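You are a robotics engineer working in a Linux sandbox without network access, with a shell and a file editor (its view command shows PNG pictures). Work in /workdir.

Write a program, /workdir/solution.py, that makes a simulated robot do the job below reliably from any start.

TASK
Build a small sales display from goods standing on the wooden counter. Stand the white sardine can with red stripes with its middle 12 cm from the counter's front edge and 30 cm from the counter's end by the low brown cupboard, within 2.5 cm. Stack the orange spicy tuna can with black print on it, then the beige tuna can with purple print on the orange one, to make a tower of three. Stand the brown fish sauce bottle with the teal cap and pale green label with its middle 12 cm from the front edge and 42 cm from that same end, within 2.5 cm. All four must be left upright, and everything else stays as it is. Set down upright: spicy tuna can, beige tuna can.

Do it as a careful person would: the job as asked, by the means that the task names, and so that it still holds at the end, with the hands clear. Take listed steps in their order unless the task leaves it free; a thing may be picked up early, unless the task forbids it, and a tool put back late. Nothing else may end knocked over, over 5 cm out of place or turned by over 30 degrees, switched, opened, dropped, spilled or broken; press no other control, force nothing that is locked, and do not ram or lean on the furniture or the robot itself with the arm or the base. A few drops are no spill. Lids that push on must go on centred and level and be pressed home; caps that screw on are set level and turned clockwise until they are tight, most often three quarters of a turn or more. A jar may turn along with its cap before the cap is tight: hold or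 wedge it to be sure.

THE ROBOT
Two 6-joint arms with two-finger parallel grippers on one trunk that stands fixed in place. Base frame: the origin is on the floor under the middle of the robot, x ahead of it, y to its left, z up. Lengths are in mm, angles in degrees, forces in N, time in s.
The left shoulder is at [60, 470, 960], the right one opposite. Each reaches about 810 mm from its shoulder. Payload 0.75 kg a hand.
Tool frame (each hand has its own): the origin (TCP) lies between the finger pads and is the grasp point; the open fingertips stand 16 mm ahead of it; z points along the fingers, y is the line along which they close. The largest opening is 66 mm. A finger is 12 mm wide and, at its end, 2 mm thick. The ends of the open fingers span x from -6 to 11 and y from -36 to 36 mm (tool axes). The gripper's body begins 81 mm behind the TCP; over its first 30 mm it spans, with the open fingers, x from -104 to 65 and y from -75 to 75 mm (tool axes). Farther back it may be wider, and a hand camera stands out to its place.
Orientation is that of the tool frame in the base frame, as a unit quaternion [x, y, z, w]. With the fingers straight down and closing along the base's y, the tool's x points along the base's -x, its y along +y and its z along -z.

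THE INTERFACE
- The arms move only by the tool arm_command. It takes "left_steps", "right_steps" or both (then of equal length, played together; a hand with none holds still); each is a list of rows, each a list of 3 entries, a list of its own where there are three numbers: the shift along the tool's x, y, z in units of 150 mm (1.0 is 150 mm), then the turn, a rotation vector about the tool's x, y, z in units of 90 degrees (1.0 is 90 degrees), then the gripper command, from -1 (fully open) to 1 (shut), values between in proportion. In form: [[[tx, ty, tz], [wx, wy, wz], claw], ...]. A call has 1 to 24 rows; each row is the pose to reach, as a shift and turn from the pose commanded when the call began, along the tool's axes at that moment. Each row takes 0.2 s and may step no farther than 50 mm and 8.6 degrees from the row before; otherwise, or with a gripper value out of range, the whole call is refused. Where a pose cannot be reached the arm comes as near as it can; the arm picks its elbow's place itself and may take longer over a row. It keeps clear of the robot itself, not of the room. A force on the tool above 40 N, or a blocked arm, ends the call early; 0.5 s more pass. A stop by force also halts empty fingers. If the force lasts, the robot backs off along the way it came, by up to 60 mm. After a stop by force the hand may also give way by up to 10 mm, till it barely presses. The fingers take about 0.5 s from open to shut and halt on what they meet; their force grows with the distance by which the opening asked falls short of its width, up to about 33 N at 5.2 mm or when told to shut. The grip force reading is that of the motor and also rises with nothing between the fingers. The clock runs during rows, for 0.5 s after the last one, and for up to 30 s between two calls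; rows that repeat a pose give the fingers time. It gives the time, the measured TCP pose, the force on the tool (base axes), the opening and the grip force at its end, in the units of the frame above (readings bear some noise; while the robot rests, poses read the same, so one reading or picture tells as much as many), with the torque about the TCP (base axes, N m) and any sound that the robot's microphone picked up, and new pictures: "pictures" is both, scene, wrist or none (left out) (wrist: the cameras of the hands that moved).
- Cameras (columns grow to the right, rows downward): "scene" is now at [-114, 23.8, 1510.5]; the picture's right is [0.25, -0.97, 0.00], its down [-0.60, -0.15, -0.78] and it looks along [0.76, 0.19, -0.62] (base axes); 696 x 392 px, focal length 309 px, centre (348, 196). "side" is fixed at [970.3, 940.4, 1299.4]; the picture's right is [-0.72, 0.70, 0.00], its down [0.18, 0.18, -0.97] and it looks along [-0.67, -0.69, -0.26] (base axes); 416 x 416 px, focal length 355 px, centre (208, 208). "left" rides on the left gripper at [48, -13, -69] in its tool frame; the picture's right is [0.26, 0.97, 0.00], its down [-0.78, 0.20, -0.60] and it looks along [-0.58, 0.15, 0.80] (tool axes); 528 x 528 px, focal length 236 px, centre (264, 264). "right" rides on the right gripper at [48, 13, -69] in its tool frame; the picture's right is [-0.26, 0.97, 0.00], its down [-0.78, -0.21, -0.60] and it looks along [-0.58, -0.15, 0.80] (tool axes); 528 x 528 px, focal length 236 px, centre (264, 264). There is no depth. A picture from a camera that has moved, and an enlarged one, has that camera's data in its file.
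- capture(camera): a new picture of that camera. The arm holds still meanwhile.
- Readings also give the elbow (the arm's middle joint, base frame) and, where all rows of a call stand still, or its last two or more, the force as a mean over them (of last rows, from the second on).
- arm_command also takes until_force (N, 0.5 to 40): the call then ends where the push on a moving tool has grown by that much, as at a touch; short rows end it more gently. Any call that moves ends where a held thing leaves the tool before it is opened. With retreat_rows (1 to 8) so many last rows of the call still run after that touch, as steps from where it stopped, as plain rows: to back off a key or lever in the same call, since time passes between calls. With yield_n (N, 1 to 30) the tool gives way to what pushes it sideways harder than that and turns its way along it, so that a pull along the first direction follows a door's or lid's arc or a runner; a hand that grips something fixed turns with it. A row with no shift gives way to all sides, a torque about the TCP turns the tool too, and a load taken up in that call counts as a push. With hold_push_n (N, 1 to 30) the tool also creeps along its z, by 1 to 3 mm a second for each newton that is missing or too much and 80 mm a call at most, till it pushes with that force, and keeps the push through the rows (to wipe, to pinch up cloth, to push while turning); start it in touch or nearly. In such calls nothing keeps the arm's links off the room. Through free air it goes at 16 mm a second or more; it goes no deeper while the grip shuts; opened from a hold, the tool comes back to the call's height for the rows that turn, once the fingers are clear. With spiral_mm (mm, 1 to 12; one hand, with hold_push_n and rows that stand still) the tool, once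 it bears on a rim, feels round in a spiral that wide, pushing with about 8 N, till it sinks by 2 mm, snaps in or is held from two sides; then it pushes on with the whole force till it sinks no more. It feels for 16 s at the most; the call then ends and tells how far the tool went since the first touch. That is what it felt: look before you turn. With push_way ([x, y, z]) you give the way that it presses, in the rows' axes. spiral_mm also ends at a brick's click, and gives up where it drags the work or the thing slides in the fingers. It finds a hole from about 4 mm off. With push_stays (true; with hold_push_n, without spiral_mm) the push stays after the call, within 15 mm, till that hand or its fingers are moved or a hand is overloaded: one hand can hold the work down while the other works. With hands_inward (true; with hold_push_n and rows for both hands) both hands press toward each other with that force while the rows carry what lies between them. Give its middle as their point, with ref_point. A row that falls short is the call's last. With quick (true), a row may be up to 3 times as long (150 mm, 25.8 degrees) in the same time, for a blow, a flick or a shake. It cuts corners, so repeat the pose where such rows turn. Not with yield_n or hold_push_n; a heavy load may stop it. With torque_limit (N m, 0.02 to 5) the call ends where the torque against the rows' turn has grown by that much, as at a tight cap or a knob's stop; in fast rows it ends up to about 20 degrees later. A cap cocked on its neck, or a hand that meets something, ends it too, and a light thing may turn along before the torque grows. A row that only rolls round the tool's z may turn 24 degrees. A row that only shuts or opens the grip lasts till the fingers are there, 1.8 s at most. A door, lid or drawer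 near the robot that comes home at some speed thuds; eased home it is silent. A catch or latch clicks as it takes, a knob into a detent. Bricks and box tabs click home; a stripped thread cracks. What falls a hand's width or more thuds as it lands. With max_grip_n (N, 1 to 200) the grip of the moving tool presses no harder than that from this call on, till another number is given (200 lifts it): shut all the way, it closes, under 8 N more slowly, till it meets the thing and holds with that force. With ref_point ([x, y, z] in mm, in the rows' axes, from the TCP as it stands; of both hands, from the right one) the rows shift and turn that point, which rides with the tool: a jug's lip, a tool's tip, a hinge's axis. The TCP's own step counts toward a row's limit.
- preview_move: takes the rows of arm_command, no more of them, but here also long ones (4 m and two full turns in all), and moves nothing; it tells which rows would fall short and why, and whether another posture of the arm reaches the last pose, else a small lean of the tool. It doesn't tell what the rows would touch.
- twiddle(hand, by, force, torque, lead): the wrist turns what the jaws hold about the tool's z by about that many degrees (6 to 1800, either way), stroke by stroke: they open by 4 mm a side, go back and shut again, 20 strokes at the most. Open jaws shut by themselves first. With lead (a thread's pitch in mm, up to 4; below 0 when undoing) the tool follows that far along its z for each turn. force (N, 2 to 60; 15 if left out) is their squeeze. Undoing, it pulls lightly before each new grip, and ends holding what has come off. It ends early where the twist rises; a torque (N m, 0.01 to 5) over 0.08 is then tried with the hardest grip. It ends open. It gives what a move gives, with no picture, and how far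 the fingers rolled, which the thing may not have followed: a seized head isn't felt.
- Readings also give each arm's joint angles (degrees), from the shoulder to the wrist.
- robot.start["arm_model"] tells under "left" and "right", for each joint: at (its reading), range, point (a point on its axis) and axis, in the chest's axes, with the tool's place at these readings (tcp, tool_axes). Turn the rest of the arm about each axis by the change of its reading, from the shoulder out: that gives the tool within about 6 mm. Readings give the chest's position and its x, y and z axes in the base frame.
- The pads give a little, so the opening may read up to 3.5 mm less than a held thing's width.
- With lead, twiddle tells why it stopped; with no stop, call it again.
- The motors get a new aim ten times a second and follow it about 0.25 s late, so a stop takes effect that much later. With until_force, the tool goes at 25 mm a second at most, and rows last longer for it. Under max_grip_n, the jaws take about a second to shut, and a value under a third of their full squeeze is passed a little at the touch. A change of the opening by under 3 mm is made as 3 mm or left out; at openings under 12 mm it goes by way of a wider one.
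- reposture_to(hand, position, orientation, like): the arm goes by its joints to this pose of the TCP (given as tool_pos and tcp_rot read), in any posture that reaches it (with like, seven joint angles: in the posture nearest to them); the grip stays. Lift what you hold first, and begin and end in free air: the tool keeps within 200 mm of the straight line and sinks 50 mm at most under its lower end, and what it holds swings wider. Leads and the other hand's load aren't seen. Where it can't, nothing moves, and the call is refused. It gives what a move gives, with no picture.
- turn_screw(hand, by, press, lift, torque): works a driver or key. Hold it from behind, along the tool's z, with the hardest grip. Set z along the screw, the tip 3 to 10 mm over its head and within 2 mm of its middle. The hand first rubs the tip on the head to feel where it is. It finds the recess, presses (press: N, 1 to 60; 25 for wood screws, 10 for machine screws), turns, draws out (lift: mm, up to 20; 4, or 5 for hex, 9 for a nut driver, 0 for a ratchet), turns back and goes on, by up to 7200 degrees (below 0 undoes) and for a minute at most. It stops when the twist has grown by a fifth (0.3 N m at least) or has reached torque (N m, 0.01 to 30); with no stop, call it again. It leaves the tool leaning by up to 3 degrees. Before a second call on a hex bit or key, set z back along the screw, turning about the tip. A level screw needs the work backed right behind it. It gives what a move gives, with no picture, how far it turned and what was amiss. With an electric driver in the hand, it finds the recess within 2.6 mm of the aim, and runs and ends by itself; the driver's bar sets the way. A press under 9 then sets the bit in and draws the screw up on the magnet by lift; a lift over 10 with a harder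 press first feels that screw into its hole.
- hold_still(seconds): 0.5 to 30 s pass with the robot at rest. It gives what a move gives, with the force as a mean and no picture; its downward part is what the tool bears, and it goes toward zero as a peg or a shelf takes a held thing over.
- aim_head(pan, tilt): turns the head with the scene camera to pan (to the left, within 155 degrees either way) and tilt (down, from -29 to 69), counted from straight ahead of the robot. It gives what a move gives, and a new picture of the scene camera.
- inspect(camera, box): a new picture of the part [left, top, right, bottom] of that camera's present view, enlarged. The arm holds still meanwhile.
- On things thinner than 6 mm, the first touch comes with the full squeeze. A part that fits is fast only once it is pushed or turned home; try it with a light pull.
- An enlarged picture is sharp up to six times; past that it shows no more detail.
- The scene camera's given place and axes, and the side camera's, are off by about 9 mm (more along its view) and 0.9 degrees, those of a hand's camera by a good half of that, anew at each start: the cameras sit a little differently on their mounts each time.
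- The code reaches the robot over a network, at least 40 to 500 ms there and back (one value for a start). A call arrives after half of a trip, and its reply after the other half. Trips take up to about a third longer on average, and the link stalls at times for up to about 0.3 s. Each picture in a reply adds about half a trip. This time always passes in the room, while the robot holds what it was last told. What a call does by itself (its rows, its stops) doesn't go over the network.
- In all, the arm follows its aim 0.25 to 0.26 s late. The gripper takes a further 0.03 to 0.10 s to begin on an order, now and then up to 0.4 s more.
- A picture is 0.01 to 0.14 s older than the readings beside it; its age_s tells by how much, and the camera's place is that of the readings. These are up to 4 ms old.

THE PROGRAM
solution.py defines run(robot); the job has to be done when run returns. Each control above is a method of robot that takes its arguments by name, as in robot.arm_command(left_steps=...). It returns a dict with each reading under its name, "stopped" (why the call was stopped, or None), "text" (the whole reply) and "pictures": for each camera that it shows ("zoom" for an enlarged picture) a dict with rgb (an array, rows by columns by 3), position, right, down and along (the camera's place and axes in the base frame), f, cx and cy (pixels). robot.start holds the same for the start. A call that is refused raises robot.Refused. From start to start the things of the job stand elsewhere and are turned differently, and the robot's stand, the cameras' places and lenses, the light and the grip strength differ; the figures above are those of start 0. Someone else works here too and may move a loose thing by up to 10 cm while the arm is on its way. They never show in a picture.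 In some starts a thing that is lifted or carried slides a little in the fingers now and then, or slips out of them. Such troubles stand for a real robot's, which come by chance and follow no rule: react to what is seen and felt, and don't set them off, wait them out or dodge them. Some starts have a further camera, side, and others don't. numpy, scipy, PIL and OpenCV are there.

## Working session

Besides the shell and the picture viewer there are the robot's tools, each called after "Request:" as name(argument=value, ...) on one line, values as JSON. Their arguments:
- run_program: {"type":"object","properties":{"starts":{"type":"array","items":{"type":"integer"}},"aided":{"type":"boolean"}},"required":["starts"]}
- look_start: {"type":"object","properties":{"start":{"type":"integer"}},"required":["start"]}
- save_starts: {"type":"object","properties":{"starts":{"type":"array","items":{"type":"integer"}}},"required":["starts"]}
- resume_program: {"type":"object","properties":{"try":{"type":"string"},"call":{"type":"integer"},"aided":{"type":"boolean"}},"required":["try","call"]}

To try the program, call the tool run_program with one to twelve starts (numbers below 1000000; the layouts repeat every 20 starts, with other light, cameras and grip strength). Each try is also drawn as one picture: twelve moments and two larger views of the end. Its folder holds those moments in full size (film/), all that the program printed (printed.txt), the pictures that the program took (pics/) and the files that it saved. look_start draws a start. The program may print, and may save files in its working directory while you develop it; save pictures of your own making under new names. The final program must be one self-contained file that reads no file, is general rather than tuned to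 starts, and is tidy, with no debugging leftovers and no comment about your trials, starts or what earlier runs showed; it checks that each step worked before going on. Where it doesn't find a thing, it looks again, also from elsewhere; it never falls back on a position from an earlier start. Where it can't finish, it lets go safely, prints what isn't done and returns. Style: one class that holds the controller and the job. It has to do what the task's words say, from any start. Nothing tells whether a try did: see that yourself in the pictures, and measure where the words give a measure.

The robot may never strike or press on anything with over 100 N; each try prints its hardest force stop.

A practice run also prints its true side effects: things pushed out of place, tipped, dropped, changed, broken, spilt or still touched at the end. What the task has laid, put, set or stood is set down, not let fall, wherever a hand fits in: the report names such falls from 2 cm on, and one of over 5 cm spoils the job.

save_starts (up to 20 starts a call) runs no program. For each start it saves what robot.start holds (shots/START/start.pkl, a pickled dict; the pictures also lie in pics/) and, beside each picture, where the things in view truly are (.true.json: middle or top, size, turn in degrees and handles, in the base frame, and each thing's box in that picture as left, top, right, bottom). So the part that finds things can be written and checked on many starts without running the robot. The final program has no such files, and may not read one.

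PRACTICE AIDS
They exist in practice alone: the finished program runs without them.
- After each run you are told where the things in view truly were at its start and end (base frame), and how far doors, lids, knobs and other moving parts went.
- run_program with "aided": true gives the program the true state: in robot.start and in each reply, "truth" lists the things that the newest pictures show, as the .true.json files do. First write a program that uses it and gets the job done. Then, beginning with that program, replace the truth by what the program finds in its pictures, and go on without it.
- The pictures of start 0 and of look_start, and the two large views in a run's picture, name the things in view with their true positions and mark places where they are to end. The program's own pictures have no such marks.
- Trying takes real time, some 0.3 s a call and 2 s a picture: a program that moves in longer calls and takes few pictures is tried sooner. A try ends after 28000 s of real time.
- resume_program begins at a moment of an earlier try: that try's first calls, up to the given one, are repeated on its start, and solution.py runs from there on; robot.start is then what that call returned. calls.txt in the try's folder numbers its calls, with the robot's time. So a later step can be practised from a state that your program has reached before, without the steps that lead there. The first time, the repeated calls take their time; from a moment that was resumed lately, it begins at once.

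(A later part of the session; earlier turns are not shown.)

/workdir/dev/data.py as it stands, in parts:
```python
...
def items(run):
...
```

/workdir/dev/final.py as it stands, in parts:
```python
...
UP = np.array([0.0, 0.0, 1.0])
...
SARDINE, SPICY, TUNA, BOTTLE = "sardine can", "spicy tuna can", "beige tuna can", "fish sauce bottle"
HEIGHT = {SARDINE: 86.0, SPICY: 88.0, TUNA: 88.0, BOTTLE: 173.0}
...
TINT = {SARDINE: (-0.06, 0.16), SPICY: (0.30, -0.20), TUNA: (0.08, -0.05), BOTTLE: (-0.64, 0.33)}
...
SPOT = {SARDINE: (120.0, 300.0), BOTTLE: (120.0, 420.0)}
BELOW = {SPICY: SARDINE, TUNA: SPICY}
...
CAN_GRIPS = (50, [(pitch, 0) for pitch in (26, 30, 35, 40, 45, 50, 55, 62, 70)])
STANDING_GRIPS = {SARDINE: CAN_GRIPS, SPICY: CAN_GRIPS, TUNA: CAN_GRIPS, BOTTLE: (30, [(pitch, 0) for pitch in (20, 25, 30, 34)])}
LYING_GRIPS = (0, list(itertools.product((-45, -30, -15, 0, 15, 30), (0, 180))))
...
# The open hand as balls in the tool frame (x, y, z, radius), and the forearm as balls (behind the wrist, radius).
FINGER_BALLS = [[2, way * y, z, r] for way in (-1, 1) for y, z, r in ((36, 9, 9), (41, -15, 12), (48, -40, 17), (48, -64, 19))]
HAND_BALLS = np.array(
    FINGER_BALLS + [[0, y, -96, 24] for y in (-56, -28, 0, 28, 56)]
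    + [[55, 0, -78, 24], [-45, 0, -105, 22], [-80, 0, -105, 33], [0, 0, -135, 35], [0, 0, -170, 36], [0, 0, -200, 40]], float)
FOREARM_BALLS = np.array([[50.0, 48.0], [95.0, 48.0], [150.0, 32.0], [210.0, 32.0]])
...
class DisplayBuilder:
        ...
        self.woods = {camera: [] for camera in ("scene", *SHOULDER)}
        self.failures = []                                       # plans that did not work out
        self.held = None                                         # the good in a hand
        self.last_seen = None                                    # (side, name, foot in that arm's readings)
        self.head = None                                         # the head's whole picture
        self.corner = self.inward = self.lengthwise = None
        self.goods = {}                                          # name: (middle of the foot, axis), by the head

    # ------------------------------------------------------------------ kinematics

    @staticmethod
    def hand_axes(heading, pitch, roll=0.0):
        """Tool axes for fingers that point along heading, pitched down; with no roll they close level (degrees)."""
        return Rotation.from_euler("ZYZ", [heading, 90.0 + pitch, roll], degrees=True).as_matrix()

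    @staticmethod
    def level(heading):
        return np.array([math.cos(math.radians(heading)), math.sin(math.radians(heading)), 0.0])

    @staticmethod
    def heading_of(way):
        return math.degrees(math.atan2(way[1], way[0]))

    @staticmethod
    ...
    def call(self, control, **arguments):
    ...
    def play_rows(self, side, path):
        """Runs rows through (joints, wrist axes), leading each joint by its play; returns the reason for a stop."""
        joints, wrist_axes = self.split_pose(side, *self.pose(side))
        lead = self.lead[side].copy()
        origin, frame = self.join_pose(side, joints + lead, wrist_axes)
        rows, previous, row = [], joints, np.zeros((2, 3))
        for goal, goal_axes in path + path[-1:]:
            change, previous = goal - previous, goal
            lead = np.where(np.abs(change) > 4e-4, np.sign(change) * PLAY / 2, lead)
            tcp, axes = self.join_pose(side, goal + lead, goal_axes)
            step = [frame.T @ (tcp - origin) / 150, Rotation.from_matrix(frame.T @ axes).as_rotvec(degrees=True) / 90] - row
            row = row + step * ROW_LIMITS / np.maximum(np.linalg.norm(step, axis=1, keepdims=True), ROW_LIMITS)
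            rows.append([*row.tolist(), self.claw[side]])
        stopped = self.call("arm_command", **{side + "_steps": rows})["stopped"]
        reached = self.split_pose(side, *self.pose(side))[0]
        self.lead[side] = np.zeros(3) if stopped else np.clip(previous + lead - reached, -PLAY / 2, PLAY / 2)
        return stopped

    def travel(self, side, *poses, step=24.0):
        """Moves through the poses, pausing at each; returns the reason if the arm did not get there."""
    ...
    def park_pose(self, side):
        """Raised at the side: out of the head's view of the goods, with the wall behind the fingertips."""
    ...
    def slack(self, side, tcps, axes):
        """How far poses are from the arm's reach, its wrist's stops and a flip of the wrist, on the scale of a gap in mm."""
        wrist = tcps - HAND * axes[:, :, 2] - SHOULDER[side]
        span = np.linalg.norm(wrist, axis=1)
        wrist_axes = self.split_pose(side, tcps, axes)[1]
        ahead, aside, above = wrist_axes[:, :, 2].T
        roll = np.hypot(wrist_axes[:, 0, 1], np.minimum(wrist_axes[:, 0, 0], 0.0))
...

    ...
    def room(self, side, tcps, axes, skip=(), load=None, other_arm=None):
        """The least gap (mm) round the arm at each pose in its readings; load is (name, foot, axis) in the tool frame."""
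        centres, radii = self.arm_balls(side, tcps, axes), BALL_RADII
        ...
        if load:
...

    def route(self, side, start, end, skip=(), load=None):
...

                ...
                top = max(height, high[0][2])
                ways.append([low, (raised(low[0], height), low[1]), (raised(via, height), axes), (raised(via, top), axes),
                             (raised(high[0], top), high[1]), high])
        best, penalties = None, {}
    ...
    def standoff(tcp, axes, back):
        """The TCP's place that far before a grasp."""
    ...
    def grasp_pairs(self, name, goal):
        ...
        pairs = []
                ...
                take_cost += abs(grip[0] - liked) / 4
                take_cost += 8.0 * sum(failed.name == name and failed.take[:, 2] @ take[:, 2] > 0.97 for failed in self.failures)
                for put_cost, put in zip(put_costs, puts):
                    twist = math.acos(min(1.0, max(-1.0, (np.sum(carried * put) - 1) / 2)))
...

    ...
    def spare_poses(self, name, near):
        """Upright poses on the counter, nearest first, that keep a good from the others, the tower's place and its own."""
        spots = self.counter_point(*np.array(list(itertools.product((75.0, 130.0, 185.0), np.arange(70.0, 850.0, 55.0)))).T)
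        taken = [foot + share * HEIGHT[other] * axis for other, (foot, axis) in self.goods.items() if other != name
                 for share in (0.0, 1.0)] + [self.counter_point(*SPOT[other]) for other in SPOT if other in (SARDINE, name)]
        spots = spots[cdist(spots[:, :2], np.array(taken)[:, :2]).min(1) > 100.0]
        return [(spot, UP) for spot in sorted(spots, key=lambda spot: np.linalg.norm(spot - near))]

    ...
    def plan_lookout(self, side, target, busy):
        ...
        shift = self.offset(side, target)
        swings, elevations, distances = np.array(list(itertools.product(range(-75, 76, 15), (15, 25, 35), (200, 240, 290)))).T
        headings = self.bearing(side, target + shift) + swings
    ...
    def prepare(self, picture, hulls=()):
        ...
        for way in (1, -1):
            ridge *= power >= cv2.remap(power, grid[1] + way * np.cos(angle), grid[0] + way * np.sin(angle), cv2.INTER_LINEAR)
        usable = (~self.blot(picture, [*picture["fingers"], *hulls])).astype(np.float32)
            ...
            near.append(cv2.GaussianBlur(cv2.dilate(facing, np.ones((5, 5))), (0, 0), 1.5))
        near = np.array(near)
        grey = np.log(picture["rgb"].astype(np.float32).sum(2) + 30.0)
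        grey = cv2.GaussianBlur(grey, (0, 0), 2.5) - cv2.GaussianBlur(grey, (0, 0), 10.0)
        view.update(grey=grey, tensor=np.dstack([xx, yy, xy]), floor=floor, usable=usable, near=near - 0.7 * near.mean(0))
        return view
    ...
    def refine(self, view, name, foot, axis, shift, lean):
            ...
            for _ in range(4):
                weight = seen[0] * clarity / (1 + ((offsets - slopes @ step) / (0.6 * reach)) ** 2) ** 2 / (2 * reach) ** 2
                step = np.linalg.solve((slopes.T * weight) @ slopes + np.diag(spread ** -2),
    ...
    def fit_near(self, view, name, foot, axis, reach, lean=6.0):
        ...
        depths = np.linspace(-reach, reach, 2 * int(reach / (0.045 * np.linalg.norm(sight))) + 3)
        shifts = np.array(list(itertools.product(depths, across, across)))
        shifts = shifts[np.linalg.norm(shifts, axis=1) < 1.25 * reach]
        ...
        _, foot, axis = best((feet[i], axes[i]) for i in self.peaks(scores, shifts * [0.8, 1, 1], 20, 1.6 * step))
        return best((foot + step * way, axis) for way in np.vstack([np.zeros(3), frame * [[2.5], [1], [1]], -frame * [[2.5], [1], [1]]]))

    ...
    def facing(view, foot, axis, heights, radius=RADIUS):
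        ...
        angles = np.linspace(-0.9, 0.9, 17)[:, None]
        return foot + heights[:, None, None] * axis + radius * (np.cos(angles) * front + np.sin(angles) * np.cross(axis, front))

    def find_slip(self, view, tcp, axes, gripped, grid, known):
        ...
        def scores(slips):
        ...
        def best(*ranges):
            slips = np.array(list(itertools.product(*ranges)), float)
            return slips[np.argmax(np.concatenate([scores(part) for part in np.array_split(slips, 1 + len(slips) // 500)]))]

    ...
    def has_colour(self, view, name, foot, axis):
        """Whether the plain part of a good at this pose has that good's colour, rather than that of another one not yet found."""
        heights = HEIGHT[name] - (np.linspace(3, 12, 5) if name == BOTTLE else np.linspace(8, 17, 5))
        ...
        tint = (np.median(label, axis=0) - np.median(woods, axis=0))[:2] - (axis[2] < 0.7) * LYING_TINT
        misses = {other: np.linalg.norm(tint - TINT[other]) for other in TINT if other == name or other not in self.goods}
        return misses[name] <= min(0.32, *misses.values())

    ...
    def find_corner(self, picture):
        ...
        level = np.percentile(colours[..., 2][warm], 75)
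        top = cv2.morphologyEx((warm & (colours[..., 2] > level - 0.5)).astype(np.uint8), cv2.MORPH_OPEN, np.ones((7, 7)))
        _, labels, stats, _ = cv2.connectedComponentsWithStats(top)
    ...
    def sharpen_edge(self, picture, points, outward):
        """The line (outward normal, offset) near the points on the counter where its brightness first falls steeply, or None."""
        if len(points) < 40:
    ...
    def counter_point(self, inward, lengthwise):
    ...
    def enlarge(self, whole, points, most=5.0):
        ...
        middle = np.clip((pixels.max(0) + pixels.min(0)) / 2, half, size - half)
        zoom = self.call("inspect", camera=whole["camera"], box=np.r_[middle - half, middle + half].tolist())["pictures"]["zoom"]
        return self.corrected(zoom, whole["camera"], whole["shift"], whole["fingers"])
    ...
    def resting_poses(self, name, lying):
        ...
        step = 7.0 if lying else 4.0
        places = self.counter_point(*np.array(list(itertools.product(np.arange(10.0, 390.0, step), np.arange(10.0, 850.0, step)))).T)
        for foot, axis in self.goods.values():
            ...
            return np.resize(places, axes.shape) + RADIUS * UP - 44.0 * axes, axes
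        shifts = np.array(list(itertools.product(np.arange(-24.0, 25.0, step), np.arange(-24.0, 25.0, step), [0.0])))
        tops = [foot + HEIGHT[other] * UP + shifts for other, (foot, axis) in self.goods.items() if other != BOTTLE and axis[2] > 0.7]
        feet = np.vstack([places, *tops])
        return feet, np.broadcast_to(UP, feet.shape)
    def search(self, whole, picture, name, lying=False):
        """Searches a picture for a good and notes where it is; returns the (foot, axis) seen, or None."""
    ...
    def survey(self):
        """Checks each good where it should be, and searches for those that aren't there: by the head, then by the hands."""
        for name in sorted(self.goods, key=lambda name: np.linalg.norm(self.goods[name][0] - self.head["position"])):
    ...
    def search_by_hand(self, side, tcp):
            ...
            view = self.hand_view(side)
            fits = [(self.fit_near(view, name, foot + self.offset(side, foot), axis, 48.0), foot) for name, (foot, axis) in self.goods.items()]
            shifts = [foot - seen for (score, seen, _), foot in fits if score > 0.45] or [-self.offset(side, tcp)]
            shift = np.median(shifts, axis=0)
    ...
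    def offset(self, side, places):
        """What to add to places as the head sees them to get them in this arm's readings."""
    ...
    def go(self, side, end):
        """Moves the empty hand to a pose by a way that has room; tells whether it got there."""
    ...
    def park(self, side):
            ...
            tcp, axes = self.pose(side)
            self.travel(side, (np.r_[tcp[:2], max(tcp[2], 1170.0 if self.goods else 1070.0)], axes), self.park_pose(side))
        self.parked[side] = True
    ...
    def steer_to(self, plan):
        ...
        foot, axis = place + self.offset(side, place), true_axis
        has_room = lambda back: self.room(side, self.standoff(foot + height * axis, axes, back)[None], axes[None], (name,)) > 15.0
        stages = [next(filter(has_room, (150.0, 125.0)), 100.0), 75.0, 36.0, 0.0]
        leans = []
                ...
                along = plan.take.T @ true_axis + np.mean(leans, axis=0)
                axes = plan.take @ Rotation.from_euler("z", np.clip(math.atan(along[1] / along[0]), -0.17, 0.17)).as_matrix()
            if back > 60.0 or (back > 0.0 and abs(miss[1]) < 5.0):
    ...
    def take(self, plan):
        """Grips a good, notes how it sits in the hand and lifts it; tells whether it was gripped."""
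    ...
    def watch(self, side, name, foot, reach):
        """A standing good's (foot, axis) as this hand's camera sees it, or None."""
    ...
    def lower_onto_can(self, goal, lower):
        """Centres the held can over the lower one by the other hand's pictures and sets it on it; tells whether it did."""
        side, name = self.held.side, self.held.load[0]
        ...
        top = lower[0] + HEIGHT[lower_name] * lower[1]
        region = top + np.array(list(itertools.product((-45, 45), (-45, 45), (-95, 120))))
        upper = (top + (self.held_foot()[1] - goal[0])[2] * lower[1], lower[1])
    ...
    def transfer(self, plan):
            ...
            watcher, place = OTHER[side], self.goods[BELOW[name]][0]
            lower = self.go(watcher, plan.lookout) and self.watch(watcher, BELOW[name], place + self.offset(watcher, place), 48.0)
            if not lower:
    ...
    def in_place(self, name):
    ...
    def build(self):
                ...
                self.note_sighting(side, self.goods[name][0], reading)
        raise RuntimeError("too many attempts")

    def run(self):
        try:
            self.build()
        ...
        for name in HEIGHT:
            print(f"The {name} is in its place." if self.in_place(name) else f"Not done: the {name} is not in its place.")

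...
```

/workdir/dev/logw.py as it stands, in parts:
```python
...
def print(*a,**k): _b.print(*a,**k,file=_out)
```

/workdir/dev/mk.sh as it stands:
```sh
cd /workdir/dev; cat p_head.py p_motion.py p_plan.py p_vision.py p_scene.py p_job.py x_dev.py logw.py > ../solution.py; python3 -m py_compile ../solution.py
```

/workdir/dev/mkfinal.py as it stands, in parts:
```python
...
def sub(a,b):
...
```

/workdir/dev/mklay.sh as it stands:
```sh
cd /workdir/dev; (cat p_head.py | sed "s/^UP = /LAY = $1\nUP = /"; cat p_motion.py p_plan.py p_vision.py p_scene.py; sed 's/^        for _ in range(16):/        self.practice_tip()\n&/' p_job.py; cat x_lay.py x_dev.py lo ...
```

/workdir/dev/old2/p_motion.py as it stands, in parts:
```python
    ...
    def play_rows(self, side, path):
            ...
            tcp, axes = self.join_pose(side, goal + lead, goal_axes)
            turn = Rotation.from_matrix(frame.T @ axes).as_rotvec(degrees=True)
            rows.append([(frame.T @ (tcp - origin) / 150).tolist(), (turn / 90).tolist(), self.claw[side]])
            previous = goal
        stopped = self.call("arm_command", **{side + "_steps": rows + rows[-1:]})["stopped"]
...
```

```bash
cd /workdir/dev; cat > tidy1.py <<'E'
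from ed import sub
H,M,P,V,S,J='p_head.py','p_motion.py','p_plan.py','p_vision.py','p_scene.py','p_job.py'
sub(H,'''STANDING_GRIPS = {SARDINE: CAN_GRIPS, SPICY: CAN_GRIPS, TUNA: CAN_GRIPS, BOTTLE: (30, [(pitch, 0) for pitch in (20, 25, 30, 34)])}''',
'''BOTTLE_GRIPS = (30, [(pitch, 0) for pitch in (20, 25, 30, 34)])
STANDING_GRIPS = {SARDINE: CAN_GRIPS, SPICY: CAN_GRIPS, TUNA: CAN_GRIPS, BOTTLE: BOTTLE_GRIPS}''')
sub(H,'''FINGER_BALLS = [[2, way * y, z, r] for way in (-1, 1) for y, z, r in''','''FINGER_BALLS = [[2, way * y, z, r] for way in (-1, 1)
                for y, z, r in''')
sub(H,'''    + [[55, 0, -78, 24], [-45, 0, -105, 22], [-80, 0, -105, 33], [0, 0, -135, 35], [0, 0, -170, 36], [0, 0, -200, 40]], float)''',
'''    + [[55, 0, -78, 24], [-45, 0, -105, 22], [-80, 0, -105, 33]]
    + [[0, 0, -135, 35], [0, 0, -170, 36], [0, 0, -200, 40]], float)''')
sub(M,'''    # ------------------------------------------------------------------ kinematics

''','''    # ------------------------------------------------------------------ kinematics

    @staticmethod
    def lattice(*ranges):
        """All combinations of the ranges' values, one to a row."""
        return np.array(list(itertools.product(*ranges)), float)

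''')
sub(M,'''            step = [frame.T @ (tcp - origin) / 150, Rotation.from_matrix(frame.T @ axes).as_rotvec(degrees=True) / 90] - row
''','''            turn = Rotation.from_matrix(frame.T @ axes).as_rotvec(degrees=True)
            step = [frame.T @ (tcp - origin) / 150, turn / 90] - row
''')
sub(P,'''"""How far poses are from the arm's reach, its wrist's stops and a flip of the wrist, on the scale of a gap in mm."""''',
'''"""How far poses are from the arm's reach and its wrist's stops and flip, on the scale of a gap in mm."""''')
sub(P,'''"""The least gap (mm) round the arm at each pose in its readings; load is (name, foot, axis) in the tool frame."""''',
'''"""The least gap (mm) round the arm at each pose as read; load is (name, foot, axis) in the tool frame."""''')
sub(P,'''(raised(via, height), axes), (raised(via, top), axes),
                             (raised(high[0], top), high[1]), high])''','''(raised(via, height), axes),
                             (raised(via, top), axes), (raised(high[0], top), high[1]), high])''')
sub(P,'''                take_cost += 8.0 * sum(failed.name == name and failed.take[:, 2] @ take[:, 2] > 0.97 for failed in self.failures)''',
'''                take_cost += 8.0 * sum(failed.name == name and failed.take[:, 2] @ take[:, 2] > 0.97
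                                       for failed in self.failures)''')
sub(P,'''"""Upright poses on the counter, nearest first, that keep a good from the others, the tower's place and its own."""''',
'''"""Upright poses on the counter, nearest first, away from the other goods, the tower's place and its own."""''')
sub(P,'''*np.array(list(itertools.product((75.0, 130.0, 185.0), np.arange(70.0, 850.0, 55.0)))).T)''','''*self.lattice((75.0, 130.0, 185.0), np.arange(70.0, 850.0, 55.0)).T)''')
sub(P,'''                 for share in (0.0, 1.0)] + [self.counter_point(*SPOT[other]) for other in SPOT if other in (SARDINE, name)]''',
'''                 for share in (0.0, 1.0)]
        taken += [self.counter_point(*SPOT[other]) for other in SPOT if other in (SARDINE, name)]''')
sub(P,'''np.array(list(itertools.product(range(-75, 76, 15), (15, 25, 35), (200, 240, 290)))).T''','''self.lattice(range(-75, 76, 15), (15, 25, 35), (200, 240, 290)).T''')
sub(V,'''            ridge *= power >= cv2.remap(power, grid[1] + way * np.cos(angle), grid[0] + way * np.sin(angle), cv2.INTER_LINEAR)''',
'''            beside = grid[1] + way * np.cos(angle), grid[0] + way * np.sin(angle)
            ridge *= power >= cv2.remap(power, *beside, cv2.INTER_LINEAR)''')
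sub(V,'''        near = np.array(near)
''','''        near = np.array(near) - 0.7 * np.mean(near, axis=0)
''')
sub(V,'''usable=usable, near=near - 0.7 * near.mean(0))''','''usable=usable, near=near)''')
sub(V,'''                weight = seen[0] * clarity / (1 + ((offsets - slopes @ step) / (0.6 * reach)) ** 2) ** 2 / (2 * reach) ** 2''',
'''                misses = (offsets - slopes @ step) / (0.6 * reach)
                weight = seen[0] * clarity / (1 + misses ** 2) ** 2 / (2 * reach) ** 2''')
sub(V,'''shifts = np.array(list(itertools.product(depths, across, across)))''','''shifts = self.lattice(depths, across, across)''')
sub(V,'''        return best((foot + step * way, axis) for way in np.vstack([np.zeros(3), frame * [[2.5], [1], [1]], -frame * [[2.5], [1], [1]]]))''',
'''        ways = frame * [[2.5], [1], [1]]
        return best((foot + step * way, axis) for way in np.vstack([np.zeros(3), ways, -ways]))''')
sub(V,'''        return foot + heights[:, None, None] * axis + radius * (np.cos(angles) * front + np.sin(angles) * np.cross(axis, front))''',
'''        outward = np.cos(angles) * front + np.sin(angles) * np.cross(axis, front)
        return foot + heights[:, None, None] * axis + radius * outward''')
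sub(V,'''            slips = np.array(list(itertools.product(*ranges)), float)
            return slips[np.argmax(np.concatenate([scores(part) for part in np.array_split(slips, 1 + len(slips) // 500)]))]''',
'''            slips = self.lattice(*ranges)
            parts = np.array_split(slips, 1 + len(slips) // 500)
            return slips[np.argmax(np.concatenate([scores(part) for part in parts]))]''')
sub(V,'''"""Whether the plain part of a good at this pose has that good's colour, rather than that of another one not yet found."""''',
'''"""Whether the plain part of a good at this pose has its colour, rather than that of another missing good."""''')
sub(V,'''        misses = {other: np.linalg.norm(tint - TINT[other]) for other in TINT if other == name or other not in self.goods}''',
'''        misses = {other: np.linalg.norm(tint - TINT[other])
                  for other in TINT if other == name or other not in self.goods}''')
sub(S,'''        top = cv2.morphologyEx((warm & (colours[..., 2] > level - 0.5)).astype(np.uint8), cv2.MORPH_OPEN, np.ones((7, 7)))''',
'''        top = (warm & (colours[..., 2] > level - 0.5)).astype(np.uint8)
        top = cv2.morphologyEx(top, cv2.MORPH_OPEN, np.ones((7, 7)))''')
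sub(S,'''"""The line (outward normal, offset) near the points on the counter where its brightness first falls steeply, or None."""''',
'''"""The line (outward normal, offset) near the points where the counter's brightness falls steeply, or None."""''')
sub(S,'''        zoom = self.call("inspect", camera=whole["camera"], box=np.r_[middle - half, middle + half].tolist())["pictures"]["zoom"]''',
'''        box = np.r_[middle - half, middle + half].tolist()
        zoom = self.call("inspect", camera=whole["camera"], box=box)["pictures"]["zoom"]''')
sub(S,'''*np.array(list(itertools.product(np.arange(10.0, 390.0, step), np.arange(10.0, 850.0, step)))).T)''','''*self.lattice(np.arange(10.0, 390.0, step), np.arange(10.0, 850.0, step)).T)''')
sub(S,'''np.array(list(itertools.product(np.arange(-24.0, 25.0, step), np.arange(-24.0, 25.0, step), [0.0])))''','''self.lattice(np.arange(-24.0, 25.0, step), np.arange(-24.0, 25.0, step), [0.0])''')
sub(S,'''        tops = [foot + HEIGHT[other] * UP + shifts for other, (foot, axis) in self.goods.items() if other != BOTTLE and axis[2] > 0.7]''',
'''        tops = [foot + HEIGHT[other] * UP + shifts
                for other, (foot, axis) in self.goods.items() if other != BOTTLE and axis[2] > 0.7]''')
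sub(S,'''"""Checks each good where it should be, and searches for those that aren't there: by the head, then by the hands."""''',
'''"""Checks each good where it should be, and searches for the missing ones by the head, then by the hands."""''')
sub(S,'''axis, 48.0), foot) for name, (foot, axis) in self.goods.items()]''','''axis, 48.0), foot)
                    for name, (foot, axis) in self.goods.items()]''')
sub(J,'''            self.travel(side, (np.r_[tcp[:2], max(tcp[2], 1170.0 if self.goods else 1070.0)], axes), self.park_pose(side))''',
'''            raised = np.r_[tcp[:2], max(tcp[2], 1170.0 if self.goods else 1070.0)]
            self.travel(side, (raised, axes), self.park_pose(side))''')
sub(J,'''        has_room = lambda back: self.room(side, self.standoff(foot + height * axis, axes, back)[None], axes[None], (name,)) > 15.0
        stages = [next(filter(has_room, (150.0, 125.0)), 100.0), 75.0, 36.0, 0.0]''',
'''        roomy = (back for back in (150.0, 125.0)
                 if self.room(side, self.standoff(foot + height * axis, axes, back)[None], axes[None], (name,)) > 15.0)
        stages = [next(roomy, 100.0), 75.0, 36.0, 0.0]''')
sub(J,'''                axes = plan.take @ Rotation.from_euler("z", np.clip(math.atan(along[1] / along[0]), -0.17, 0.17)).as_matrix()''',
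'''                roll = np.clip(math.atan(along[1] / along[0]), -0.17, 0.17)
                axes = plan.take @ Rotation.from_euler("z", roll).as_matrix()''')
sub(J,'''"""Centres the held can over the lower one by the other hand's pictures and sets it on it; tells whether it did."""''',
'''"""Centres the held can on the lower one by the other hand's pictures; tells whether it rests there."""''')
sub(J,'''np.array(list(itertools.product((-45, 45), (-45, 45), (-95, 120))))''','''self.lattice((-45, 45), (-45, 45), (-95, 120))''')
sub(J,'''            lower = self.go(watcher, plan.lookout) and self.watch(watcher, BELOW[name], place + self.offset(watcher, place), 48.0)''',
'''            expected = place + self.offset(watcher, place)
            lower = self.go(watcher, plan.lookout) and self.watch(watcher, BELOW[name], expected, 48.0)''')
sub(J,'''            print(f"The {name} is in its place." if self.in_place(name) else f"Not done: the {name} is not in its place.")''',
'''            print(f"The {name} is in place." if self.in_place(name) else f"Not done: the {name} is not in place.")''')
sub(J,'''attempts")


    def run''','''attempts")

    def run''')
E
python3 tidy1.py && python3 mkfinal.py && python3 -m py_compile final.py; awk 'length>120{print NR": "length": "$0}' final.py | cut -c1-170; grep -n "itertools.product" final.py | cut -c1-150
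cat > lint.py <<'E'
import ast,sys,re,builtins
src=open(sys.argv[1]).read(); t=ast.parse(src)
loads={n.id for n in ast.walk(t) if isinstance(n,ast.Name) and isinstance(n.ctx,ast.Load)}
top=set()
for n in t.body:
    if isinstance(n,(ast.Import,ast.ImportFrom)): top|={(a.asname or a.name) for a in n.names}
    elif isinstance(n,ast.Assign): top|={x.id for tg in n.targets for x in ast.walk(tg) if isinstance(x,ast.Name)}
    elif isinstance(n,(ast.ClassDef,ast.FunctionDef)): top.add(n.name)
print('unused globals',top-loads)
cls=[n for n in t.body if isinstance(n,ast.ClassDef)]
print('classes',[c.name for c in cls])
attrs={n.attr for n in ast.walk(t) if isinstance(n,ast.Attribute) and isinstance(n.ctx,ast.Load)}
meths={m.name for m in cls[0].body if isinstance(m,ast.FunctionDef)}
print('unused methods',meths-attrs)
st={n.attr for n in ast.walk(t) if isinstance(n,ast.Attribute) and isinstance(n.ctx,ast.Store)}
print('unused attrs',st-attrs)
selfl={n.attr for n in ast.walk(t) if isinstance(n,ast.Attribute) and isinstance(n.value,ast.Name) and n.value.id=='self'}
print('undefined self attrs',selfl-meths-st)
for m in cls[0].body:
    if isinstance(m,ast.FunctionDef):
        s={n.id for n in ast.walk(m) if isinstance(n,ast.Name) and isinstance(n.ctx,ast.Store)}|{a.arg for a in ast.walk(m) if isinstance(a,ast.arg)}|{f.name for f in ast.walk(m) if isinstance(f,ast.FunctionDef) and f is not m}|{h.name for h in ast.walk(m) if isinstance(h,ast.ExceptHandler)}
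        l={n.id for n in ast.walk(m) if isinstance(n,ast.Name) and isinstance(n.ctx,ast.Load)}
        if s-l-{'_'}: print(m.name,'unused',s-l-{'_'})
        u=l-s-top-set(dir(builtins))
        if u: print(m.name,'undefined',u)
print([l for l in src.splitlines() if re.search(r'open\(|say\(|debug|truth|pickle|start \d|trial',l)])
E
python3 lint.py final.py
```

```text
39:LYING_GRIPS = (0, list(itertools.product((-45, -30, -15, 0, 15, 30), (0, 180))))
94:        return np.array(list(itertools.product(*ranges)), float)
304:        for via, keeps in itertools.product(vias, (low, high)):
367:        for side, grip in itertools.product(SHOULDER, grips):
518:            for t, way in itertools.product(np.linspace(0, 1, 2 + int((h1 - h0) / 4)), (-1, 1)):
891:        for lying, name in itertools.product((False, True), SEARCH_ORDER):
unused globals {'run'}
classes ['DisplayBuilder']
unused methods {'__init__'}
unused attrs set()
undefined self attrs set()
find_fingertips unused {'self'}
[]
```

```bash
cd /workdir; cp dev/final.py solution.py
```

```text
(no output)
```

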